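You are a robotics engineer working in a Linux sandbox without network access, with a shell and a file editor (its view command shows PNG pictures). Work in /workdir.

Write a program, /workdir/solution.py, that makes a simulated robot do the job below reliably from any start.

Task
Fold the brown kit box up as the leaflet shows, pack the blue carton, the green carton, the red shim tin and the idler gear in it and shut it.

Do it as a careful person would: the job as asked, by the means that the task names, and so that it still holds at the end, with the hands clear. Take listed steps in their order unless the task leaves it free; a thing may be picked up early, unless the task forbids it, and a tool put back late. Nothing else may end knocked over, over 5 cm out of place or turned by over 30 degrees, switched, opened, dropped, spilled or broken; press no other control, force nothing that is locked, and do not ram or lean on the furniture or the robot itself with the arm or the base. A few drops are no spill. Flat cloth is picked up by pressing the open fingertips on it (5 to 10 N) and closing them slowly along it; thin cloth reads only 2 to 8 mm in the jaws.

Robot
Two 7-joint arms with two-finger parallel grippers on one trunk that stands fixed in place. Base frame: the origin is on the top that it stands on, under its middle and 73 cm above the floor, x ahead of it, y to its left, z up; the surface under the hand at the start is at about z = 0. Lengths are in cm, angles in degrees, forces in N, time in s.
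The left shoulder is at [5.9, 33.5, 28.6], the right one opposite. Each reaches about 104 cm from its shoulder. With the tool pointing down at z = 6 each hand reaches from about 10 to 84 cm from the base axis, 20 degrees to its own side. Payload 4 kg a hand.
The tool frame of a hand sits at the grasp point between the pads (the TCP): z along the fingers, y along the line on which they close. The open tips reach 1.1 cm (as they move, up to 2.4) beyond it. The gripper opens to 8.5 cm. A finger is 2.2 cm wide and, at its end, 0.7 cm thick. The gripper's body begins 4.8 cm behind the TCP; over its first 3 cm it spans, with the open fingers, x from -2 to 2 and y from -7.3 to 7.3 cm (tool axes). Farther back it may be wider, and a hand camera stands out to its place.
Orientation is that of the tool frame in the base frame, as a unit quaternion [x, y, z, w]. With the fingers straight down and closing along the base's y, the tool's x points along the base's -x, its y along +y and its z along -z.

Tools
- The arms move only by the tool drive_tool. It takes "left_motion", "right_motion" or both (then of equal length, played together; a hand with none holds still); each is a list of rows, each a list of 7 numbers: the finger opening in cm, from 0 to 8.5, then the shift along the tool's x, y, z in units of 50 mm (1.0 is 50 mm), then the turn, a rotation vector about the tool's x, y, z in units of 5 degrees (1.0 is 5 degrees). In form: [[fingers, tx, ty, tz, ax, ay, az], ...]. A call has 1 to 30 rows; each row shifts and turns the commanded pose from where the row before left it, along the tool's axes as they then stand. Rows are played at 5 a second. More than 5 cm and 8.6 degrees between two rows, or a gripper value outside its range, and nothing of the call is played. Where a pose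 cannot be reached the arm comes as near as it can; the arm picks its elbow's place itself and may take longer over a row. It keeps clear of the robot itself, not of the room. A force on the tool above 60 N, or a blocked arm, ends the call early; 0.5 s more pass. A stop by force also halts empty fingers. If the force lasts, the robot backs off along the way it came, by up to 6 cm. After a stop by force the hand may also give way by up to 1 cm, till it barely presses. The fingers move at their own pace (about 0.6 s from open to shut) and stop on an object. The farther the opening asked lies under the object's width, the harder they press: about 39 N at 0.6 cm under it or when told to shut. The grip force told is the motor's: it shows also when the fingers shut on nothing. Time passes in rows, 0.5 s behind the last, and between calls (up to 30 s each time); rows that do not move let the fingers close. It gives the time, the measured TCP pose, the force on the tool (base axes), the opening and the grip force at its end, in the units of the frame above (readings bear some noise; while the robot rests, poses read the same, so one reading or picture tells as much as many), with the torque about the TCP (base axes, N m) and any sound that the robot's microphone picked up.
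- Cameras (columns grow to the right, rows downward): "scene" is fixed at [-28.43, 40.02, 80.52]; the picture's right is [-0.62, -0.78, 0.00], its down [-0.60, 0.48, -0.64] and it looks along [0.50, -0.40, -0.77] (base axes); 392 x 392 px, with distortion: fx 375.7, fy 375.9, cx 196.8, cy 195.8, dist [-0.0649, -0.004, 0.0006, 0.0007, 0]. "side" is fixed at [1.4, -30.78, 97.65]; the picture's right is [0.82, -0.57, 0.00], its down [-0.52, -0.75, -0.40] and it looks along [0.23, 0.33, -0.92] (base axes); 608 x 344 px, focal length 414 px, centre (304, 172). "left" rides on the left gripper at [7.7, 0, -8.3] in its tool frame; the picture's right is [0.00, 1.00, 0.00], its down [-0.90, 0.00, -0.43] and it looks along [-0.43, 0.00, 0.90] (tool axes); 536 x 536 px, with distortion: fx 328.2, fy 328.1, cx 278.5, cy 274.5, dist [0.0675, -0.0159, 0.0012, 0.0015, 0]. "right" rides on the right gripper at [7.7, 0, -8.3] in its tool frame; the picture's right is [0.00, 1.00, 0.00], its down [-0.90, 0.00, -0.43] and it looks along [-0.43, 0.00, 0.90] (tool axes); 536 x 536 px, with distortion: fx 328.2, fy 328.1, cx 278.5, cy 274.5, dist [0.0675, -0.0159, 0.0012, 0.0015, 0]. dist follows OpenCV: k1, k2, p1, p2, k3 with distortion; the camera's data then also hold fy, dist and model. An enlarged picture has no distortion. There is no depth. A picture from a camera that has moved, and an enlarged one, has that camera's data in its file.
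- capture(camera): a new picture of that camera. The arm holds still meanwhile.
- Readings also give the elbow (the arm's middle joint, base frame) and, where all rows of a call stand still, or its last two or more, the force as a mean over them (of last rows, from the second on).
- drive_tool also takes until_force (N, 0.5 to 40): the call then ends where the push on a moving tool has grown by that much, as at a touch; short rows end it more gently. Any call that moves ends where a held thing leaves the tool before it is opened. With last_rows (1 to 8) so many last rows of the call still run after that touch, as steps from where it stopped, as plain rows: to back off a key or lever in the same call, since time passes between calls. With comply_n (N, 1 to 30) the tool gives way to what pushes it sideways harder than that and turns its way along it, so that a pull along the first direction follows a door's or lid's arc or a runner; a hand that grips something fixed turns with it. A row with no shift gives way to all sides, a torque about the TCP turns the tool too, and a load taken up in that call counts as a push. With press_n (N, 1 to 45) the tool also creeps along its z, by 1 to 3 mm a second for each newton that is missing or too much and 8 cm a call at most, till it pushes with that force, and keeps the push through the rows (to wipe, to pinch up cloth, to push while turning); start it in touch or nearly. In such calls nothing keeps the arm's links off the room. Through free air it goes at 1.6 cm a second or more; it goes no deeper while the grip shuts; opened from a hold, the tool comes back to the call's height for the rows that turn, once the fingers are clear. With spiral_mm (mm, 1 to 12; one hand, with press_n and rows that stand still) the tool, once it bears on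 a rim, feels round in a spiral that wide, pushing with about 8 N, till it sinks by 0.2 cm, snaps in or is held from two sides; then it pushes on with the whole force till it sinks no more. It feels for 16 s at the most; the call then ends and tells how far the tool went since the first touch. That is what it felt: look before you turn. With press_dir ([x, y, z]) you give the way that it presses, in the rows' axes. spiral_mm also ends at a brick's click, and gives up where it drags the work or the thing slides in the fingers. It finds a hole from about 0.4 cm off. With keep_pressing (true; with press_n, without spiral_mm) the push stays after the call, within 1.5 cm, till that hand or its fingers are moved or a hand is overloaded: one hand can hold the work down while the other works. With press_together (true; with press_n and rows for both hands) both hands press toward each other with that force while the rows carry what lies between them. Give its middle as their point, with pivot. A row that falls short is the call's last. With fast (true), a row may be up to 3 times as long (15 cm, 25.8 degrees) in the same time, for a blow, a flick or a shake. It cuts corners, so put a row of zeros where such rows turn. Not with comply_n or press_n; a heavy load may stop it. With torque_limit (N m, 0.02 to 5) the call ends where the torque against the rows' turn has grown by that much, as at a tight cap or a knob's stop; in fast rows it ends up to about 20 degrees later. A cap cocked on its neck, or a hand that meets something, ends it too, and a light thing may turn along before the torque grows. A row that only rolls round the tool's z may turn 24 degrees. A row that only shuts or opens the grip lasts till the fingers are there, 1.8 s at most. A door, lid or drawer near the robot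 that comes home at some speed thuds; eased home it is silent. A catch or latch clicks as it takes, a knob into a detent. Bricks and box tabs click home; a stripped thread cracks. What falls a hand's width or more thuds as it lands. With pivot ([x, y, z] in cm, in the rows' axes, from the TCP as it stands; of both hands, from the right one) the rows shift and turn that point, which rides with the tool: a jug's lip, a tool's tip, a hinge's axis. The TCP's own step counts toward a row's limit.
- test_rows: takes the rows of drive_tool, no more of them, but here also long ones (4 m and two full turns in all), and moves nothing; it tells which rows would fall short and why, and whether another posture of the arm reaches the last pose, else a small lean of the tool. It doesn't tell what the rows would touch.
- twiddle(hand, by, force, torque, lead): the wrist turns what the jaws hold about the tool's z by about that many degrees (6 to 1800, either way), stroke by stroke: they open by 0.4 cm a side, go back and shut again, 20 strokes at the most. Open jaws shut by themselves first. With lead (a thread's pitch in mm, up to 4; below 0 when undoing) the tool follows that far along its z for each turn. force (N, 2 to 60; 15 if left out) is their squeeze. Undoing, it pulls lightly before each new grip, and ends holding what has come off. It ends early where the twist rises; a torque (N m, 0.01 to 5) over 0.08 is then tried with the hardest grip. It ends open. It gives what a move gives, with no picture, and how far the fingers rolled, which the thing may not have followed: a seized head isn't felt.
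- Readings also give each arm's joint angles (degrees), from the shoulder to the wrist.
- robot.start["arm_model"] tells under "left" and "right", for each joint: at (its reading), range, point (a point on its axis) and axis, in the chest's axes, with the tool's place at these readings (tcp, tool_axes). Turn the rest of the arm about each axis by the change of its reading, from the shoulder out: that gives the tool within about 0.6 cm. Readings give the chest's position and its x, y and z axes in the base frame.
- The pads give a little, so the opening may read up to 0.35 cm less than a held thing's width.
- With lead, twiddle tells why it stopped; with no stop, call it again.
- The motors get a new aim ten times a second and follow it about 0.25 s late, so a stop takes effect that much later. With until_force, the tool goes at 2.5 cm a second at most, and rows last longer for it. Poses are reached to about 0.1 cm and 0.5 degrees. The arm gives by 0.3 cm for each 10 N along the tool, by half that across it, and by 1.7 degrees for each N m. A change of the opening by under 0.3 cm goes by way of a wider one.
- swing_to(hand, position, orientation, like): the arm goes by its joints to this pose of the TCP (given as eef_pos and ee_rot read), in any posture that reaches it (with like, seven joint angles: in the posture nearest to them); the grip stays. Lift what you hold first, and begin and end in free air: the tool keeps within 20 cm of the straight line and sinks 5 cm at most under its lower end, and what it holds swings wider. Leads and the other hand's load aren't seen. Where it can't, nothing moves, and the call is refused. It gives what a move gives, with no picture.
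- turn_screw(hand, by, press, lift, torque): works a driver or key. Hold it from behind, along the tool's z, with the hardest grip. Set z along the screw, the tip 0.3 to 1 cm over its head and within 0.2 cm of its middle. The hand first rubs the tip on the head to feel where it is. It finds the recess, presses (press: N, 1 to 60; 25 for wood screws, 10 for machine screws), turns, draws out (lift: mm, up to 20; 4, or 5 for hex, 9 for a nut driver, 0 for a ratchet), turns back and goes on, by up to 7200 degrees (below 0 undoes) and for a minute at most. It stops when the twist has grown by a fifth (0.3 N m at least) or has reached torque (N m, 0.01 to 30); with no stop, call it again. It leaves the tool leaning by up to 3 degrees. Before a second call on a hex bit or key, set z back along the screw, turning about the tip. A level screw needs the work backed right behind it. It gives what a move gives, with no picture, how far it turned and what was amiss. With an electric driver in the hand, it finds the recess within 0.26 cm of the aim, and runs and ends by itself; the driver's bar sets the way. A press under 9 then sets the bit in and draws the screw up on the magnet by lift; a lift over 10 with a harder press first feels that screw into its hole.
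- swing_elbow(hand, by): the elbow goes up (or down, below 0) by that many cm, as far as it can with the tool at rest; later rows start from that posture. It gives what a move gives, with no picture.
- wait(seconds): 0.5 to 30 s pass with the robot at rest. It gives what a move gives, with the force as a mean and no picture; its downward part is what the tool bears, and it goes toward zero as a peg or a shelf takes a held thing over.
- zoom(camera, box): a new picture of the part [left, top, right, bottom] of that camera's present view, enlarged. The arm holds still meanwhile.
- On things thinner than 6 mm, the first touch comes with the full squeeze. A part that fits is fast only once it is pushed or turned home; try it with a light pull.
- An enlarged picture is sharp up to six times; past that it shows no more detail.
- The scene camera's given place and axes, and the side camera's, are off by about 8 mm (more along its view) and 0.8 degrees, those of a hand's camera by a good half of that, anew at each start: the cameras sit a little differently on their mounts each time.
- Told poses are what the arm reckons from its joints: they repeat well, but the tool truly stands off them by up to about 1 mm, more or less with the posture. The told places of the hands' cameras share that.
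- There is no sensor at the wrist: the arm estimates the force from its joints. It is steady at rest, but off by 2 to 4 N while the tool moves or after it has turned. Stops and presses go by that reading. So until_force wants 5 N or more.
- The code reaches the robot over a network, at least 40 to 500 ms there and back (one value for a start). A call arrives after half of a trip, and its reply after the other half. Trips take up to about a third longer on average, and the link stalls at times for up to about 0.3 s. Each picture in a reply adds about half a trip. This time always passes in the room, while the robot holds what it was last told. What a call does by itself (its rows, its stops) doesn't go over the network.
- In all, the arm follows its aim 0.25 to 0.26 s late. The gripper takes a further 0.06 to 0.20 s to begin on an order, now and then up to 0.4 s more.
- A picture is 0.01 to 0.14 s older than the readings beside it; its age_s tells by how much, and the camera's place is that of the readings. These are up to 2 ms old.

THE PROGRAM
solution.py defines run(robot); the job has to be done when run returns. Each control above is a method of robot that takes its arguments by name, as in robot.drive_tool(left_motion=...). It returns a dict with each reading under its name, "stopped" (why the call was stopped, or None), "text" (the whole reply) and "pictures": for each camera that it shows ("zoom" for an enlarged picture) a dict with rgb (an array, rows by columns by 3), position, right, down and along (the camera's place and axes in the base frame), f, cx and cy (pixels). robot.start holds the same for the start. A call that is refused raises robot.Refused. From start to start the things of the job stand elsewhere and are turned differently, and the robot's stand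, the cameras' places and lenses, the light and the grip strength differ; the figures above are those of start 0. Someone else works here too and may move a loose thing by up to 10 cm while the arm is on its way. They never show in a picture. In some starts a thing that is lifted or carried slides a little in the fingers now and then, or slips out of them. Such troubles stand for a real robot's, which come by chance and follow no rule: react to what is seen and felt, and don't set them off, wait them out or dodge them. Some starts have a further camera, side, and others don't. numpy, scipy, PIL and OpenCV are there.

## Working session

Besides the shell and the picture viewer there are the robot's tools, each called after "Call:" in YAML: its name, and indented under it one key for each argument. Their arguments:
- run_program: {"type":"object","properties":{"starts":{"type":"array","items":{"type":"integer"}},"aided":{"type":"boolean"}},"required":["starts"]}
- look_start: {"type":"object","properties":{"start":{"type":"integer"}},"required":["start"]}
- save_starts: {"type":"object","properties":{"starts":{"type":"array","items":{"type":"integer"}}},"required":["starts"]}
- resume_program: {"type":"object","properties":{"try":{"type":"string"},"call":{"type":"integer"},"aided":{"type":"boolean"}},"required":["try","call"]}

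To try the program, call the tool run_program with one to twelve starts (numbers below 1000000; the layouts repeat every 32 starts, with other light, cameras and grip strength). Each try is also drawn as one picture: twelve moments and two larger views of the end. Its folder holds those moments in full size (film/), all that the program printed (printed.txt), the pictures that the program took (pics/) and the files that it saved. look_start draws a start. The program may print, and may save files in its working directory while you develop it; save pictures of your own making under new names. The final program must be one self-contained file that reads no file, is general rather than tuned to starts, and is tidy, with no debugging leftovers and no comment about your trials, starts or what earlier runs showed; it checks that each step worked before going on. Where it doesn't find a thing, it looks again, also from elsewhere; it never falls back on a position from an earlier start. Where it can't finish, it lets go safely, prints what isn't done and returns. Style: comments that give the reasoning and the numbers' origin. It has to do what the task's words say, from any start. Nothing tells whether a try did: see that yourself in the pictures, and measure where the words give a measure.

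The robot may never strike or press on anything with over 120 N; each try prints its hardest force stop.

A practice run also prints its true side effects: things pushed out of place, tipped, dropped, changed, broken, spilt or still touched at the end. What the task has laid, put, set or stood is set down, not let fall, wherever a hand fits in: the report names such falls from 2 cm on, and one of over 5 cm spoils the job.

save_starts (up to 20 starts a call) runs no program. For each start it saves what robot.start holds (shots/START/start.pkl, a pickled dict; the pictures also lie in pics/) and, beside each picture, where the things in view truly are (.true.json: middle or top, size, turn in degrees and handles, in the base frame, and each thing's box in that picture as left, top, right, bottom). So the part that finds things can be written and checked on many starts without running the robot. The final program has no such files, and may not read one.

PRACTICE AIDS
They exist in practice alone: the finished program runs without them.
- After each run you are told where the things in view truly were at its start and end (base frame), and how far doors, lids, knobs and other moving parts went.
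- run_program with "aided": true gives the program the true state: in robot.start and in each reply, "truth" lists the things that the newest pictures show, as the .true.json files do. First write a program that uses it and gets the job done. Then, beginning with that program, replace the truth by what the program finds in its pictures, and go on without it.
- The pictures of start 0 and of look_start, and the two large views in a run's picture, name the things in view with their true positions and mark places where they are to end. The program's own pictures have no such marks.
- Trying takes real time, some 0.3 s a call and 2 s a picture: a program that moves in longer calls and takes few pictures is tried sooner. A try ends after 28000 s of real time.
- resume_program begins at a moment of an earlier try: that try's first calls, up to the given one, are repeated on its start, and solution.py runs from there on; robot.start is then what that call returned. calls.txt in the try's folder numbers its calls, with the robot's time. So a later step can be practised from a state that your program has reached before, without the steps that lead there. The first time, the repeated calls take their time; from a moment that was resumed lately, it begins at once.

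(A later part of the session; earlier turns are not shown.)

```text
start 176: the program ran to its end; ended at 544 s after 280 calls; force stops 0; side effects: none; picture: runs/102_start176/film.png
truly, at the start (base frame, cm): brown kit box middle [21.2, -3.4, 0.2], turned 92.0 degrees; blue carton middle [28.7, -37.4, 1.0], turned -131.0 degrees; brown kit box inside top [21.0, -3.4, 0.3], turned 92.0 degrees; green carton middle [0.4, -21.8, 0.9], turned 123.0 degrees; red shim tin middle [3.5, 22.0, 0.9], turned 160.0 degrees; idler gear middle [14.4, 16.0, 0.9], turned 162.0 degrees; brown kit box inner wall middle [35.2, -3.0, 0.2], turned to -0.0 degrees (shut 90.0, open 0.0); brown kit box wall top middle [32.8, -3.1, 0.2], turned to -0.0 degrees (shut 90.0, open 0.0); brown kit box right front ear middle [30.2, 8.2, 0.2], turned to -0.0 degrees (shut 90.0, open 0.0); brown kit box front wall middle [30.3, -3.1, 0.2], turned to -0.0 degrees (shut 90.0, open 0.0); brown kit box left front ear middle [30.8, -14.4, 0.2], turned to -0.0 degrees (shut 90.0, open 0.0); brown kit box right side middle [20.9, 7.9, 0.2], turned to 0.0 degrees (shut 90.0, open 0.0); brown kit box left side middle [21.5, -14.7, 0.2], turned to 0.0 degrees (shut 90.0, open 0.0); brown kit box right back ear middle [11.9, 7.6, 0.2], turned to 0.0 degrees (shut 90.0, open 0.0); brown kit box back wall middle [12.1, -3.6, 0.2], turned to -0.0 degrees (shut 90.0, open 0.0); brown kit box left back ear middle [12.5, -14.9, 0.2], turned to 0.0 degrees (shut 90.0, open 0.0)
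truly, at the end (base frame, cm): brown kit box middle [31.0, -1.2, 0.2], turned 108.0 degrees; blue carton middle [32.2, 3.0, 1.3], turned -72.0 degrees; brown kit box inside top [30.9, -1.2, 0.3], turned 108.0 degrees; green carton middle [26.8, 1.2, 1.2], turned 18.0 degrees; red shim tin middle [29.3, -5.7, 1.2], turned -141.0 degrees; idler gear middle [34.8, -4.0, 1.2], turned 140.0 degrees; brown kit box left lid wing middle [33.3, -9.5, 2.8], turned to 93.8 degrees (shut 90.0, open 0.0); brown kit box right front ear middle [35.2, 7.0, 2.3], turned to 89.5 degrees (shut 90.0, open 0.0); brown kit box left side middle [33.9, -9.9, 2.3], turned to 89.3 degrees (shut 90.0, open 0.0); brown kit box wall top middle [37.3, 0.9, 4.4], turned to 91.6 degrees (shut 90.0, open 0.0); brown kit box left front ear middle [39.3, -5.2, 2.3], turned to 89.5 degrees (shut 90.0, open 0.0); brown kit box right lid wing middle [27.8, 6.9, 2.8], turned to 91.4 degrees (shut 90.0, open 0.0); brown kit box right side middle [28.1, 7.5, 2.3], turned to 89.3 degrees (shut 90.0, open 0.0); brown kit box front wall middle [37.6, 1.0, 2.3], turned to 89.3 degrees (shut 90.0, open 0.0); brown kit box lid flap middle [36.5, 0.7, 2.6], turned to 85.9 degrees (shut 90.0, open 0.0); brown kit box inner wall middle [36.9, 0.8, 2.3], turned to 87.4 degrees (shut 90.0, open 0.0)
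truly, parts that move: brown kit box inner wall turns from 90 (shut) to 0 (open) degrees: -0 at the start, -0 to 109.2 on the way, 87.4 at the end; brown kit box wall top turns from 90 (shut) to 0 (open) degrees: -0 at the start, -0 to 97.7 on the way, 91.6 at the end; brown kit box right front ear turns from 90 (shut) to 0 (open) degrees: -0 at the start, -68.6 to 159.3 on the way, 89.5 at the end; brown kit box front wall turns from 90 (shut) to 0 (open) degrees: -0 at the start, -0 to 90.7 on the way, 89.3 at the end; brown kit box left front ear turns from 90 (shut) to 0 (open) degrees: -0 at the start, -70.6 to 160.8 on the way, 89.5 at the end; brown kit box right side turns from 90 (shut) to 0 (open) degrees: 0 at the start, 0 to 157.7 on the way, 89.3 at the end; brown kit box left side turns from 90 (shut) to 0 (open) degrees: 0 at the start, 0 to 158.3 on the way, 89.3 at the end; brown kit box right back ear turns from 90 (shut) to 0 (open) degrees: 0 at the start, -68.6 to 163.6 on the way, 89.1 at the end
The box is folded, packed and shut.

start 177: the program ran to its end; ended at 787 s after 387 calls; force stops 0; side effects: none; picture: runs/102_start177/film.png
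truly, at the start (base frame, cm): brown kit box middle [14.5, 6.6, 0.2], turned -93.0 degrees; blue carton middle [25.3, 24.0, 1.0], turned -40.0 degrees; brown kit box inside top [14.7, 6.6, 0.3], turned -93.0 degrees; green carton middle [16.6, 31.6, 0.9], turned 161.0 degrees; red shim tin middle [19.0, -23.0, 0.9], turned -34.0 degrees; idler gear middle [27.4, -15.6, 0.9], turned 107.0 degrees; leaflet middle [53.2, 5.7, 13.3], turned -87.0 degrees; brown kit box lid flap middle [40.2, 5.1, 0.2], turned to 0.0 degrees (shut 90.0, open 0.0); brown kit box right lid wing middle [31.8, -4.8, 0.2], turned to 0.0 degrees (shut 90.0, open 0.0); brown kit box lid middle [32.1, 5.5, 0.2], turned to -0.0 degrees (shut 90.0, open 0.0); brown kit box right back ear middle [22.9, -5.2, 0.2], turned to 0.0 degrees (shut 90.0, open 0.0); brown kit box back wall middle [23.6, 6.0, 0.2], turned to -0.0 degrees (shut 90.0, open 0.0); brown kit box left lid wing middle [33.0, 15.8, 0.2], turned to 0.0 degrees (shut 90.0, open 0.0); brown kit box left back ear middle [24.2, 17.3, 0.2], turned to 0.0 degrees (shut 90.0, open 0.0); brown kit box right side middle [13.9, -4.7, 0.2], turned to 0.0 degrees (shut 90.0, open 0.0); brown kit box left side middle [15.2, 17.9, 0.2], turned to 0.0 degrees (shut 90.0, open 0.0)
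truly, at the end (base frame, cm): brown kit box middle [30.8, -1.2, 0.2], turned 111.0 degrees; blue carton middle [31.9, 3.1, 1.3], turned 20.0 degrees; brown kit box inside top [30.7, -1.2, 0.3], turned 111.0 degrees; green carton middle [28.8, -5.9, 1.2], turned -160.0 degrees; red shim tin middle [34.4, -3.8, 1.2], turned -34.0 degrees; idler gear middle [26.1, 0.9, 1.2], turned 106.0 degrees; brown kit box left lid wing middle [33.4, -9.3, 2.7], turned to 95.1 degrees (shut 90.0, open 0.0); brown kit box right front ear middle [34.7, 7.2, 2.3], turned to 89.5 degrees (shut 90.0, open 0.0); brown kit box left side middle [34.1, -9.8, 2.3], turned to 89.3 degrees (shut 90.0, open 0.0); brown kit box wall top middle [37.0, 1.2, 4.5], turned to 90.6 degrees (shut 90.0, open 0.0); leaflet middle [53.8, 5.4, 13.3], turned -88.0 degrees; brown kit box left front ear middle [39.3, -4.9, 2.3], turned to 89.5 degrees (shut 90.0, open 0.0); brown kit box front wall middle [37.3, 1.3, 2.3], turned to 89.3 degrees (shut 90.0, open 0.0); brown kit box lid flap middle [36.2, 0.9, 2.5], turned to 85.5 degrees (shut 90.0, open 0.0); brown kit box inner wall middle [36.7, 1.0, 2.3], turned to 88.4 degrees (shut 90.0, open 0.0); brown kit box right lid wing middle [27.4, 6.7, 2.7], turned to 94.8 degrees (shut 90.0, open 0.0)
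truly, parts that move: brown kit box lid flap turns from 90 (shut) to 0 (open) degrees: 0 at the start, -2.2 to 104.4 on the way, 85.5 at the end; brown kit box right lid wing turns from 90 (shut) to 0 (open) degrees: 0 at the start, -0.3 to 172 on the way, 94.8 at the end; brown kit box lid turns from 90 (shut) to 0 (open) degrees: -0 at the start, -0.4 to 93.9 on the way, 93.9 at the end; brown kit box right back ear turns from 90 (shut) to 0 (open) degrees: 0 at the start, -70.1 to 159.2 on the way, 89.4 at the end; brown kit box back wall turns from 90 (shut) to 0 (open) degrees: -0 at the start, -0.7 to 90.6 on the way, 87.2 at the end; brown kit box left lid wing turns from 90 (shut) to 0 (open) degrees: 0 at the start, -0.3 to 172 on the way, 95.1 at the end; brown kit box left back ear turns from 90 (shut) to 0 (open) degrees: 0 at the start, -69.8 to 165.4 on the way, 89.4 at the end; brown kit box right side turns from 90 (shut) to 0 (open) degrees: 0 at the start, 0 to 158.2 on the way, 89.2 at the end
The box is folded, packed and shut.

start 178: the program ran to its end; ended at 557 s after 274 calls; force stops 0; side effects: none; picture: runs/102_start178/film.png
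truly, at the start (base frame, cm): brown kit box middle [18.1, 2.9, 0.2], turned 103.0 degrees; blue carton middle [26.0, -28.5, 1.0], turned -41.0 degrees; brown kit box inside top [18.0, 2.9, 0.3], turned 103.0 degrees; green carton middle [18.4, -20.0, 0.9], turned -146.0 degrees; red shim tin middle [19.7, 28.6, 0.9], turned 144.0 degrees; idler gear middle [34.7, 26.6, 0.9], turned 112.0 degrees; brown kit box left front ear middle [29.7, -6.0, 0.2], turned to -0.0 degrees (shut 90.0, open 0.0); brown kit box inner wall middle [31.8, 6.0, 0.2], turned to 0.0 degrees (shut 90.0, open 0.0); brown kit box wall top middle [29.4, 5.5, 0.2], turned to -0.0 degrees (shut 90.0, open 0.0); brown kit box left side middle [20.7, -8.1, 0.2], turned to 0.0 degrees (shut 90.0, open 0.0); brown kit box front wall middle [27.0, 4.9, 0.2], turned to -0.0 degrees (shut 90.0, open 0.0); brown kit box right front ear middle [24.7, 16.0, 0.2], turned to -0.0 degrees (shut 90.0, open 0.0); brown kit box left back ear middle [11.9, -10.1, 0.2], turned to 0.0 degrees (shut 90.0, open 0.0)
truly, at the end (base frame, cm): brown kit box middle [30.8, -1.0, 0.2], turned 109.0 degrees; blue carton middle [34.2, -3.9, 1.3], turned -70.0 degrees; brown kit box inside top [30.7, -1.1, 0.3], turned 109.0 degrees; green carton middle [26.8, 1.0, 1.2], turned -70.0 degrees; red shim tin middle [29.4, -5.9, 1.2], turned 174.0 degrees; idler gear middle [32.5, 3.2, 1.2], turned 142.0 degrees; brown kit box right front ear middle [35.0, 7.2, 2.3], turned to 89.5 degrees (shut 90.0, open 0.0); brown kit box left lid wing middle [33.2, -9.3, 2.7], turned to 95.4 degrees (shut 90.0, open 0.0); brown kit box left side middle [33.8, -9.7, 2.3], turned to 90.0 degrees (shut 90.0, open 0.0); brown kit box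 wall top middle [37.1, 1.1, 4.4], turned to 92.0 degrees (shut 90.0, open 0.0); brown kit box left front ear middle [39.2, -5.0, 2.3], turned to 89.5 degrees (shut 90.0, open 0.0); brown kit box front wall middle [37.4, 1.2, 2.3], turned to 89.3 degrees (shut 90.0, open 0.0); brown kit box right lid wing middle [27.6, 6.9, 2.7], turned to 94.9 degrees (shut 90.0, open 0.0); brown kit box lid flap middle [36.3, 0.9, 2.5], turned to 85.6 degrees (shut 90.0, open 0.0); brown kit box right side middle [27.8, 7.6, 2.3], turned to 90.0 degrees (shut 90.0, open 0.0); brown kit box inner wall middle [36.7, 1.0, 2.3], turned to 87.0 degrees (shut 90.0, open 0.0)
truly, parts that move: brown kit box left front ear turns from 90 (shut) to 0 (open) degrees: -0 at the start, -65.2 to 161.6 on the way, 89.5 at the end; brown kit box inner wall turns from 90 (shut) to 0 (open) degrees: 0 at the start, 0 to 109.7 on the way, 87 at the end; brown kit box wall top turns from 90 (shut) to 0 (open) degrees: -0 at the start, -0 to 97.6 on the way, 92 at the end; brown kit box left side turns from 90 (shut) to 0 (open) degrees: 0 at the start, -0.1 to 156.8 on the way, 90 at the end; brown kit box front wall turns from 90 (shut) to 0 (open) degrees: -0 at the start, -0 to 90.7 on the way, 89.3 at the end; brown kit box right front ear turns from 90 (shut) to 0 (open) degrees: -0 at the start, -71.8 to 157.7 on the way, 89.5 at the end; brown kit box left back ear turns from 90 (shut) to 0 (open) degrees: 0 at the start, -65.2 to 166.4 on the way, 89.3 at the end; brown kit box right side turns from 90 (shut) to 0 (open) degrees: 0 at the start, 0 to 158.7 on the way, 90 at the end
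The box is folded, packed and shut.

start 179: the program ran to its end; ended at 619 s after 335 calls; force stops 0; side effects: none; picture: runs/102_start179/film.png
truly, at the start (base frame, cm): brown kit box middle [20.6, -1.6, 0.2], turned 58.0 degrees; blue carton middle [34.4, -22.8, 1.0], turned -80.0 degrees; brown kit box inside top [20.4, -1.5, 0.3], turned 58.0 degrees; green carton middle [9.2, -23.5, 0.9], turned -107.0 degrees; red shim tin middle [22.4, 35.3, 0.9], turned 36.0 degrees; idler gear middle [21.1, 22.9, 0.9], turned -113.0 degrees; brown kit box inner wall middle [32.5, -9.0, 0.2], turned to 0.0 degrees (shut 90.0, open 0.0); brown kit box wall top middle [30.4, -7.7, 0.2], turned to -0.0 degrees (shut 90.0, open 0.0); brown kit box front wall middle [28.3, -6.4, 0.2], turned to -0.0 degrees (shut 90.0, open 0.0); brown kit box right front ear middle [34.4, 3.1, 0.2], turned to -0.0 degrees (shut 90.0, open 0.0); brown kit box left front ear middle [22.5, -16.1, 0.2], turned to -0.0 degrees (shut 90.0, open 0.0); brown kit box right side middle [26.5, 8.0, 0.2], turned to 0.0 degrees (shut 90.0, open 0.0); brown kit box right back ear middle [18.9, 12.8, 0.2], turned to 0.0 degrees (shut 90.0, open 0.0); brown kit box left side middle [14.6, -11.2, 0.2], turned to 0.0 degrees (shut 90.0, open 0.0)
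truly, at the end (base frame, cm): brown kit box middle [31.0, -1.2, 0.2], turned 109.0 degrees; blue carton middle [32.1, 3.2, 1.3], turned -70.0 degrees; brown kit box inside top [30.9, -1.2, 0.3], turned 109.0 degrees; green carton middle [28.9, -5.8, 1.2], turned -161.0 degrees; red shim tin middle [34.6, -3.7, 1.2], turned 50.0 degrees; idler gear middle [26.9, 1.4, 1.2], turned -63.0 degrees; brown kit box right front ear middle [35.1, 7.1, 2.3], turned to 89.5 degrees (shut 90.0, open 0.0); brown kit box left lid wing middle [33.5, -9.4, 2.7], turned to 94.5 degrees (shut 90.0, open 0.0); brown kit box left side middle [34.1, -9.8, 2.3], turned to 89.3 degrees (shut 90.0, open 0.0); brown kit box wall top middle [37.3, 1.0, 4.5], turned to 89.3 degrees (shut 90.0, open 0.0); brown kit box left front ear middle [39.4, -5.1, 2.3], turned to 89.5 degrees (shut 90.0, open 0.0); brown kit box front wall middle [37.6, 1.2, 2.3], turned to 89.3 degrees (shut 90.0, open 0.0); brown kit box right lid wing middle [27.7, 6.8, 2.7], turned to 95.0 degrees (shut 90.0, open 0.0); brown kit box right side middle [28.0, 7.5, 2.3], turned to 89.3 degrees (shut 90.0, open 0.0); brown kit box lid flap middle [36.5, 0.8, 2.5], turned to 85.6 degrees (shut 90.0, open 0.0); brown kit box inner wall middle [36.9, 0.9, 2.4], turned to 89.8 degrees (shut 90.0, open 0.0)
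truly, parts that move: brown kit box inner wall turns from 90 (shut) to 0 (open) degrees: 0 at the start, 0 to 110.1 on the way, 89.8 at the end; brown kit box wall top turns from 90 (shut) to 0 (open) degrees: -0 at the start, -0 to 97.4 on the way, 89.3 at the end; brown kit box front wall turns from 90 (shut) to 0 (open) degrees: -0 at the start, -0.1 to 90.7 on the way, 89.3 at the end; brown kit box right front ear turns from 90 (shut) to 0 (open) degrees: -0 at the start, -71.7 to 161.6 on the way, 89.5 at the end; brown kit box left front ear turns from 90 (shut) to 0 (open) degrees: -0 at the start, -67.7 to 160.4 on the way, 89.5 at the end; brown kit box right side turns from 90 (shut) to 0 (open) degrees: 0 at the start, -0.1 to 158.7 on the way, 89.3 at the end; brown kit box right back ear turns from 90 (shut) to 0 (open) degrees: 0 at the start, -71.7 to 164.6 on the way, 89.3 at the end; brown kit box left side turns from 90 (shut) to 0 (open) degrees: 0 at the start, 0 to 157.5 on the way, 89.3 at the end
Trouble while trying to pack the parts: the red shim tin slipped out
The box is folded, packed and shut.

start 180: the program ran to its end; ended at 583 s after 306 calls; force stops 0; side effects: none; picture: runs/102_start180/film.png
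truly, at the start (base frame, cm): brown kit box middle [21.6, 5.4, 0.2], turned 118.0 degrees; blue carton middle [6.3, -17.8, 1.0], turned 63.0 degrees; brown kit box inside top [21.4, 5.4, 0.3], turned 118.0 degrees; green carton middle [18.0, -27.7, 0.9], turned -80.0 degrees; red shim tin middle [21.4, 23.1, 0.9], turned 88.0 degrees; idler gear middle [36.5, 32.3, 0.9], turned -84.0 degrees; brown kit box left front ear middle [35.1, -0.2, 0.2], turned to -0.0 degrees (shut 90.0, open 0.0); brown kit box left side middle [26.9, -4.5, 0.2], turned to 0.0 degrees (shut 90.0, open 0.0); brown kit box inner wall middle [33.9, 12.0, 0.2], turned to 0.0 degrees (shut 90.0, open 0.0); brown kit box wall top middle [31.8, 10.9, 0.2], turned to -0.0 degrees (shut 90.0, open 0.0); brown kit box front wall middle [29.6, 9.7, 0.2], turned to -0.0 degrees (shut 90.0, open 0.0); brown kit box right front ear middle [24.5, 19.8, 0.2], turned to -0.0 degrees (shut 90.0, open 0.0); brown kit box left back ear middle [18.9, -8.8, 0.2], turned to 0.0 degrees (shut 90.0, open 0.0); brown kit box back wall middle [13.6, 1.2, 0.2], turned to -0.0 degrees (shut 90.0, open 0.0); brown kit box right side middle [16.3, 15.4, 0.2], turned to 0.0 degrees (shut 90.0, open 0.0); brown kit box left lid wing middle [10.6, -12.1, 0.2], turned to 0.0 degrees (shut 90.0, open 0.0)
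truly, at the end (base frame, cm): brown kit box middle [31.4, -1.2, 0.2], turned 111.0 degrees; blue carton middle [35.0, -3.8, 1.3], turned 21.0 degrees; brown kit box inside top [31.2, -1.3, 0.3], turned 111.0 degrees; green carton middle [29.8, -5.9, 1.2], turned -69.0 degrees; red shim tin middle [27.2, 1.0, 1.2], turned 120.0 degrees; brown kit box left lid wing middle [33.9, -9.4, 2.8], turned to 95.3 degrees (shut 90.0, open 0.0); brown kit box right front ear middle [35.3, 7.1, 2.3], turned to 89.5 degrees (shut 90.0, open 0.0); brown kit box left side middle [34.6, -9.8, 2.3], turned to 89.2 degrees (shut 90.0, open 0.0); brown kit box wall top middle [37.6, 1.1, 4.5], turned to 90.0 degrees (shut 90.0, open 0.0); brown kit box left front ear middle [39.8, -5.0, 2.3], turned to 89.5 degrees (shut 90.0, open 0.0); brown kit box front wall middle [37.9, 1.2, 2.3], turned to 89.3 degrees (shut 90.0, open 0.0); brown kit box lid flap middle [36.8, 0.8, 2.6], turned to 85.9 degrees (shut 90.0, open 0.0); brown kit box inner wall middle [37.2, 0.9, 2.3], turned to 89.0 degrees (shut 90.0, open 0.0); brown kit box right lid wing middle [27.9, 6.6, 2.8], turned to 94.9 degrees (shut 90.0, open 0.0); brown kit box right side middle [28.2, 7.4, 2.3], turned to 89.2 degrees (shut 90.0, open 0.0); brown kit box left back ear middle [27.6, -9.9, 2.3], turned to 89.3 degrees (shut 90.0, open 0.0)
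truly, parts that move: brown kit box left front ear turns from 90 (shut) to 0 (open) degrees: -0 at the start, -68.3 to 158.7 on the way, 89.5 at the end; brown kit box left side turns from 90 (shut) to 0 (open) degrees: 0 at the start, -0.1 to 157.6 on the way, 89.2 at the end; brown kit box inner wall turns from 90 (shut) to 0 (open) degrees: 0 at the start, 0 to 110.1 on the way, 89 at the end; brown kit box wall top turns from 90 (shut) to 0 (open) degrees: -0 at the start, -0 to 97.7 on the way, 90 at the end; brown kit box front wall turns from 90 (shut) to 0 (open) degrees: -0 at the start, -0.2 to 90.7 on the way, 89.3 at the end; brown kit box right front ear turns from 90 (shut) to 0 (open) degrees: -0 at the start, -69.8 to 158.9 on the way, 89.5 at the end; brown kit box left back ear turns from 90 (shut) to 0 (open) degrees: 0 at the start, -68.2 to 163.4 on the way, 89.3 at the end; brown kit box back wall turns from 90 (shut) to 0 (open) degrees: -0 at the start, -0.6 to 90.6 on the way, 87.1 at the end
The box is folded, packed and shut.

start 181: the program ran to its end; ended at 552 s after 288 calls; force stops 0; side effects: none; picture: runs/102_start181/film.png
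truly, at the start (base frame, cm): brown kit box middle [18.8, -0.8, 0.2], turned 73.0 degrees; blue carton middle [31.4, -21.3, 1.0], turned -91.0 degrees; brown kit box inside top [18.6, -0.7, 0.3], turned 73.0 degrees; green carton middle [26.8, -28.9, 0.9], turned -34.0 degrees; red shim tin middle [29.7, 21.4, 0.9], turned -155.0 degrees; idler gear middle [22.7, 30.9, 0.9], turned 160.0 degrees; brown kit box right front ear middle [31.0, 7.2, 0.2], turned to -0.0 degrees (shut 90.0, open 0.0); brown kit box right side middle [22.2, 10.0, 0.2], turned to 0.0 degrees (shut 90.0, open 0.0); brown kit box inner wall middle [32.2, -5.0, 0.2], turned to 0.0 degrees (shut 90.0, open 0.0); brown kit box wall top middle [29.8, -4.2, 0.2], turned to -0.0 degrees (shut 90.0, open 0.0); brown kit box front wall middle [27.5, -3.5, 0.2], turned to -0.0 degrees (shut 90.0, open 0.0); brown kit box left front ear middle [24.3, -14.3, 0.2], turned to -0.0 degrees (shut 90.0, open 0.0); brown kit box right back ear middle [13.5, 12.7, 0.2], turned to 0.0 degrees (shut 90.0, open 0.0); brown kit box left side middle [15.4, -11.6, 0.2], turned to 0.0 degrees (shut 90.0, open 0.0)
truly, at the end (base frame, cm): brown kit box middle [31.3, -1.1, 0.2], turned 109.0 degrees; blue carton middle [32.3, 3.2, 1.3], turned -71.0 degrees; brown kit box inside top [31.1, -1.2, 0.3], turned 109.0 degrees; green carton middle [27.0, 1.3, 1.2], turned 19.0 degrees; red shim tin middle [34.5, -3.7, 1.2], turned -127.0 degrees; idler gear middle [29.3, -5.4, 1.2], turned 177.0 degrees; brown kit box left lid wing middle [33.6, -9.4, 2.8], turned to 94.3 degrees (shut 90.0, open 0.0); brown kit box right front ear middle [35.5, 7.1, 2.3], turned to 89.5 degrees (shut 90.0, open 0.0); brown kit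 box left side middle [34.2, -9.8, 2.3], turned to 89.2 degrees (shut 90.0, open 0.0); brown kit box wall top middle [37.5, 1.0, 4.5], turned to 90.7 degrees (shut 90.0, open 0.0); brown kit box left front ear middle [39.6, -5.1, 2.3], turned to 89.5 degrees (shut 90.0, open 0.0); brown kit box right lid wing middle [28.1, 6.9, 2.8], turned to 95.1 degrees (shut 90.0, open 0.0); brown kit box right side middle [28.3, 7.6, 2.3], turned to 89.2 degrees (shut 90.0, open 0.0); brown kit box lid flap middle [36.8, 0.7, 2.6], turned to 86.1 degrees (shut 90.0, open 0.0); brown kit box front wall middle [37.9, 1.1, 2.3], turned to 89.3 degrees (shut 90.0, open 0.0); brown kit box inner wall middle [37.2, 0.9, 2.3], turned to 88.4 degrees (shut 90.0, open 0.0)
truly, parts that move: brown kit box right front ear turns from 90 (shut) to 0 (open) degrees: -0 at the start, -65.9 to 161 on the way, 89.5 at the end; brown kit box right side turns from 90 (shut) to 0 (open) degrees: 0 at the start, 0 to 157 on the way, 89.2 at the end; brown kit box inner wall turns from 90 (shut) to 0 (open) degrees: 0 at the start, 0 to 110 on the way, 88.4 at the end; brown kit box wall top turns from 90 (shut) to 0 (open) degrees: -0 at the start, -0 to 98.3 on the way, 90.7 at the end; brown kit box front wall turns from 90 (shut) to 0 (open) degrees: -0 at the start, -0 to 90.7 on the way, 89.3 at the end; brown kit box left front ear turns from 90 (shut) to 0 (open) degrees: -0 at the start, -70.3 to 160.4 on the way, 89.5 at the end; brown kit box right back ear turns from 90 (shut) to 0 (open) degrees: 0 at the start, -65.9 to 163.3 on the way, 89.3 at the end; brown kit box left side turns from 90 (shut) to 0 (open) degrees: 0 at the start, 0 to 158.2 on the way, 89.2 at the end
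The box is folded, packed and shut.

start 182: the program ran to its end; ended at 633 s after 278 calls; force stops 0; side effects: none; picture: runs/102_start182/film.png
truly, at the start (base frame, cm): brown kit box middle [23.6, 2.4, 0.2], turned 96.0 degrees; blue carton middle [32.7, -19.1, 1.0], turned -15.0 degrees; brown kit box inside top [23.4, 2.4, 0.3], turned 96.0 degrees; green carton middle [20.2, -21.1, 0.9], turned -126.0 degrees; red shim tin middle [31.5, 25.6, 0.9], turned 62.0 degrees; idler gear middle [12.4, 25.2, 0.9], turned 132.0 degrees; brown kit box right front ear middle [31.7, 14.5, 0.2], turned to -0.0 degrees (shut 90.0, open 0.0); brown kit box left front ear middle [33.9, -7.9, 0.2], turned to -0.0 degrees (shut 90.0, open 0.0); brown kit box inner wall middle [37.5, 3.8, 0.2], turned to 0.0 degrees (shut 90.0, open 0.0); brown kit box wall top middle [35.1, 3.5, 0.2], turned to -0.0 degrees (shut 90.0, open 0.0); brown kit box front wall middle [32.6, 3.3, 0.2], turned to -0.0 degrees (shut 90.0, open 0.0); brown kit box left side middle [24.7, -8.9, 0.2], turned to 0.0 degrees (shut 90.0, open 0.0); brown kit box right side middle [22.5, 13.7, 0.2], turned to 0.0 degrees (shut 90.0, open 0.0); brown kit box left back ear middle [15.7, -9.7, 0.2], turned to 0.0 degrees (shut 90.0, open 0.0); brown kit box right back ear middle [13.5, 12.8, 0.2], turned to 0.0 degrees (shut 90.0, open 0.0)
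truly, at the end (base frame, cm): brown kit box middle [31.0, -1.2, 0.2], turned 109.0 degrees; blue carton middle [31.9, 3.1, 1.3], turned 19.0 degrees; brown kit box inside top [30.8, -1.3, 0.3], turned 109.0 degrees; green carton middle [26.5, 1.2, 1.2], turned -161.0 degrees; red shim tin middle [34.4, -3.9, 1.2], turned 91.0 degrees; idler gear middle [29.1, -5.7, 1.2], turned -169.0 degrees; brown kit box left lid wing middle [33.3, -9.4, 2.8], turned to 95.3 degrees (shut 90.0, open 0.0); brown kit box right front ear middle [35.1, 7.1, 2.3], turned to 89.5 degrees (shut 90.0, open 0.0); brown kit box left side middle [33.9, -9.9, 2.3], turned to 89.1 degrees (shut 90.0, open 0.0); brown kit box wall top middle [37.2, 0.9, 4.5], turned to 90.4 degrees (shut 90.0, open 0.0); brown kit box left front ear middle [39.3, -5.2, 2.3], turned to 89.5 degrees (shut 90.0, open 0.0); brown kit box right lid wing middle [27.8, 6.8, 2.8], turned to 94.7 degrees (shut 90.0, open 0.0); brown kit box lid flap middle [36.4, 0.7, 2.7], turned to 86.2 degrees (shut 90.0, open 0.0); brown kit box front wall middle [37.5, 1.0, 2.3], turned to 89.3 degrees (shut 90.0, open 0.0); brown kit box right side middle [28.0, 7.5, 2.3], turned to 89.1 degrees (shut 90.0, open 0.0); brown kit box inner wall middle [36.9, 0.8, 2.3], turned to 88.7 degrees (shut 90.0, open 0.0)
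truly, parts that move: brown kit box right front ear turns from 90 (shut) to 0 (open) degrees: -0 at the start, -69.3 to 159 on the way, 89.5 at the end; brown kit box left front ear turns from 90 (shut) to 0 (open) degrees: -0 at the start, -68.5 to 159.9 on the way, 89.5 at the end; brown kit box inner wall turns from 90 (shut) to 0 (open) degrees: 0 at the start, 0 to 111.2 on the way, 88.7 at the end; brown kit box wall top turns from 90 (shut) to 0 (open) degrees: -0 at the start, -0 to 98.2 on the way, 90.4 at the end; brown kit box front wall turns from 90 (shut) to 0 (open) degrees: -0 at the start, -0 to 90.6 on the way, 89.3 at the end; brown kit box left side turns from 90 (shut) to 0 (open) degrees: 0 at the start, 0 to 157.7 on the way, 89.1 at the end; brown kit box right side turns from 90 (shut) to 0 (open) degrees: 0 at the start, 0 to 157.9 on the way, 89.1 at the end; brown kit box left back ear turns from 90 (shut) to 0 (open) degrees: 0 at the start, -68.5 to 161.6 on the way, 89.3 at the end
The box is folded, packed and shut.

start 183: the program ran to its end; ended at 583 s after 284 calls; force stops 0; side effects: none; picture: runs/102_start183/film.png
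truly, at the start (base frame, cm): brown kit box middle [17.9, 0.1, 0.2], turned 113.0 degrees; blue carton middle [27.2, -29.9, 1.0], turned 62.0 degrees; brown kit box inside top [17.8, 0.0, 0.3], turned 113.0 degrees; green carton middle [14.6, -29.2, 0.9], turned 101.0 degrees; red shim tin middle [26.8, 23.3, 0.9], turned 110.0 degrees; idler gear middle [10.4, 22.8, 0.9], turned 31.0 degrees; brown kit box inner wall middle [30.8, 5.7, 0.2], turned to 0.0 degrees (shut 90.0, open 0.0); brown kit box wall top middle [28.5, 4.7, 0.2], turned to -0.0 degrees (shut 90.0, open 0.0); brown kit box front wall middle [26.3, 3.7, 0.2], turned to -0.0 degrees (shut 90.0, open 0.0); brown kit box left front ear middle [30.9, -6.6, 0.2], turned to -0.0 degrees (shut 90.0, open 0.0); brown kit box right front ear middle [21.9, 14.2, 0.2], turned to -0.0 degrees (shut 90.0, open 0.0); brown kit box left side middle [22.4, -10.3, 0.2], turned to 0.0 degrees (shut 90.0, open 0.0); brown kit box right side middle [13.4, 10.5, 0.2], turned to 0.0 degrees (shut 90.0, open 0.0)
truly, at the end (base frame, cm): brown kit box middle [31.1, -1.1, 0.2], turned 110.0 degrees; blue carton middle [34.3, -3.9, 1.3], turned 110.0 degrees; brown kit box inside top [30.9, -1.2, 0.3], turned 110.0 degrees; green carton middle [29.3, -5.8, 1.2], turned 109.0 degrees; red shim tin middle [32.3, 3.1, 1.2], turned 141.0 degrees; idler gear middle [26.7, 1.3, 1.2], turned 80.0 degrees; brown kit box right front ear middle [35.1, 7.2, 2.3], turned to 89.5 degrees (shut 90.0, open 0.0); brown kit box left lid wing middle [33.5, -9.3, 2.7], turned to 95.3 degrees (shut 90.0, open 0.0); brown kit box left side middle [34.2, -9.8, 2.3], turned to 89.3 degrees (shut 90.0, open 0.0); brown kit box wall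 top middle [37.3, 1.1, 4.5], turned to 85.8 degrees (shut 90.0, open 0.0); brown kit box left front ear middle [39.5, -5.0, 2.3], turned to 89.5 degrees (shut 90.0, open 0.0); brown kit box front wall middle [37.6, 1.2, 2.3], turned to 89.3 degrees (shut 90.0, open 0.0); brown kit box inner wall middle [36.9, 1.0, 2.4], turned to 93.2 degrees (shut 90.0, open 0.0); brown kit box lid flap middle [36.5, 0.8, 2.5], turned to 85.7 degrees (shut 90.0, open 0.0); brown kit box right lid wing middle [27.8, 6.8, 2.7], turned to 93.9 degrees (shut 90.0, open 0.0); brown kit box right side middle [28.0, 7.5, 2.3], turned to 89.3 degrees (shut 90.0, open 0.0)
truly, parts that move: brown kit box inner wall turns from 90 (shut) to 0 (open) degrees: 0 at the start, 0 to 120.1 on the way, 93.2 at the end; brown kit box wall top turns from 90 (shut) to 0 (open) degrees: -0 at the start, -0 to 87 on the way, 85.8 at the end; brown kit box front wall turns from 90 (shut) to 0 (open) degrees: -0 at the start, -0 to 90.6 on the way, 89.3 at the end; brown kit box left front ear turns from 90 (shut) to 0 (open) degrees: -0 at the start, -68.4 to 158.7 on the way, 89.5 at the end; brown kit box right front ear turns from 90 (shut) to 0 (open) degrees: -0 at the start, -69.6 to 160 on the way, 89.5 at the end; brown kit box left side turns from 90 (shut) to 0 (open) degrees: 0 at the start, 0 to 157.6 on the way, 89.3 at the end; brown kit box right side turns from 90 (shut) to 0 (open) degrees: 0 at the start, 0 to 158 on the way, 89.3 at the end; brown kit box right back ear turns from 90 (shut) to 0 (open) degrees: 0 at the start, -69.6 to 162.2 on the way, 89.5 at the end
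The box is folded, packed and shut.

start 184: the program ran to its end; ended at 649 s after 302 calls; force stops 0; side effects: none; picture: runs/102_start184/film.png
truly, at the start (base frame, cm): brown kit box middle [19.6, 4.0, 0.2], turned 122.0 degrees; blue carton middle [31.1, -20.8, 1.0], turned 138.0 degrees; brown kit box inside top [19.4, 3.9, 0.3], turned 122.0 degrees; green carton middle [13.0, -24.7, 0.9], turned -179.0 degrees; red shim tin middle [35.0, 23.1, 0.9], turned -24.0 degrees; idler gear middle [30.7, 31.6, 0.9], turned -172.0 degrees; brown kit box left front ear middle [33.4, -0.7, 0.2], turned to -0.0 degrees (shut 90.0, open 0.0); brown kit box inner wall middle [31.5, 11.4, 0.2], turned to 0.0 degrees (shut 90.0, open 0.0); brown kit box left side middle [25.5, -5.6, 0.2], turned to 0.0 degrees (shut 90.0, open 0.0); brown kit box wall top middle [29.4, 10.1, 0.2], turned to -0.0 degrees (shut 90.0, open 0.0); brown kit box right front ear middle [21.6, 18.5, 0.2], turned to -0.0 degrees (shut 90.0, open 0.0); brown kit box front wall middle [27.3, 8.8, 0.2], turned to -0.0 degrees (shut 90.0, open 0.0); brown kit box left back ear middle [17.8, -10.3, 0.2], turned to 0.0 degrees (shut 90.0, open 0.0)
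truly, at the end (base frame, cm): brown kit box middle [31.2, -1.2, 0.2], turned 110.0 degrees; blue carton middle [34.6, -4.0, 1.3], turned 111.0 degrees; brown kit box inside top [31.0, -1.3, 0.3], turned 110.0 degrees; green carton middle [29.4, -5.9, 1.2], turned -159.0 degrees; red shim tin middle [32.3, 3.3, 1.2], turned 8.0 degrees; idler gear middle [27.2, 1.1, 1.2], turned -152.0 degrees; brown kit box left lid wing middle [33.8, -9.5, 2.7], turned to 93.0 degrees (shut 90.0, open 0.0); brown kit box right front ear middle [35.1, 7.1, 2.3], turned to 89.5 degrees (shut 90.0, open 0.0); brown kit box left side middle [34.4, -9.8, 2.3], turned to 89.2 degrees (shut 90.0, open 0.0); brown kit box wall top middle [37.4, 1.1, 4.5], turned to 89.7 degrees (shut 90.0, open 0.0); brown kit box left front ear middle [39.6, -5.0, 2.3], turned to 89.5 degrees (shut 90.0, open 0.0); brown kit box front wall middle [37.7, 1.2, 2.3], turned to 89.3 degrees (shut 90.0, open 0.0); brown kit box lid flap middle [36.6, 0.8, 2.5], turned to 85.8 degrees (shut 90.0, open 0.0); brown kit box inner wall middle [37.0, 0.9, 2.3], turned to 89.4 degrees (shut 90.0, open 0.0); brown kit box right lid wing middle [27.8, 6.6, 2.7], turned to 95.1 degrees (shut 90.0, open 0.0); brown kit box right side middle [28.0, 7.4, 2.3], turned to 89.2 degrees (shut 90.0, open 0.0)
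truly, parts that move: brown kit box left front ear turns from 90 (shut) to 0 (open) degrees: -0 at the start, -70.4 to 159 on the way, 89.5 at the end; brown kit box inner wall turns from 90 (shut) to 0 (open) degrees: 0 at the start, 0 to 109.1 on the way, 89.4 at the end; brown kit box left side turns from 90 (shut) to 0 (open) degrees: 0 at the start, -0.1 to 158.3 on the way, 89.2 at the end; brown kit box wall top turns from 90 (shut) to 0 (open) degrees: -0 at the start, -0.3 to 97.5 on the way, 89.7 at the end; brown kit box right front ear turns from 90 (shut) to 0 (open) degrees: -0 at the start, -68.3 to 160.6 on the way, 89.5 at the end; brown kit box front wall turns from 90 (shut) to 0 (open) degrees: -0 at the start, -0.1 to 90.6 on the way, 89.3 at the end; brown kit box left back ear turns from 90 (shut) to 0 (open) degrees: 0 at the start, -70.3 to 162.9 on the way, 89.3 at the end; brown kit box right side turns from 90 (shut) to 0 (open) degrees: 0 at the start, 0 to 157.6 on the way, 89.2 at the end
Trouble while trying to pack the parts: the blue carton has moved
The box is folded, packed and shut.
```

```bash
cd /workdir; python3 - <<'E'
import glob,cv2,numpy as np
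T=[]
for s in range(173,185):
    a=sorted(glob.glob(f'runs/102_start{s}/pics/*_left.png'))
    for p in (a[-3],a[-1]):
        im=cv2.resize(cv2.imread(p),(220,220),interpolation=cv2.INTER_AREA); cv2.putText(im,str(s),(4,214),0,.55,(0,255,255),2); T.append(im)
cv2.imwrite('v/a102.png',np.vstack([np.hstack(T[i:i+6]) for i in range(0,24,6)]))
E
cmp solution.py final_102.py && echo "solution == final_102"; python3 -m py_compile solution.py && echo compiles; grep -n -i -E "open\(|pickle|truth|imwrite|debug|trial|start [0-9]|todo" solution.py; grep -c "" solution.py; grep -n "print(" solution.py
```

```text
solution == final_102
compiles
459:                if (trial := score(best + step)) > value:
460:                    best, value = best + step, trial
1712
1431:                print(f"The {HAND[s]} hand could not rise: {trouble}")
1442:                print(f"Trouble while trying to {what}: {trouble}")
1706:        print("The box is folded, packed and shut.")
1709:        print(f"Stopped: {reason}. Not done: {', '.join(what for what, _ in to_do)}.")
1712:                print(f"The {name} is not packed.")
```

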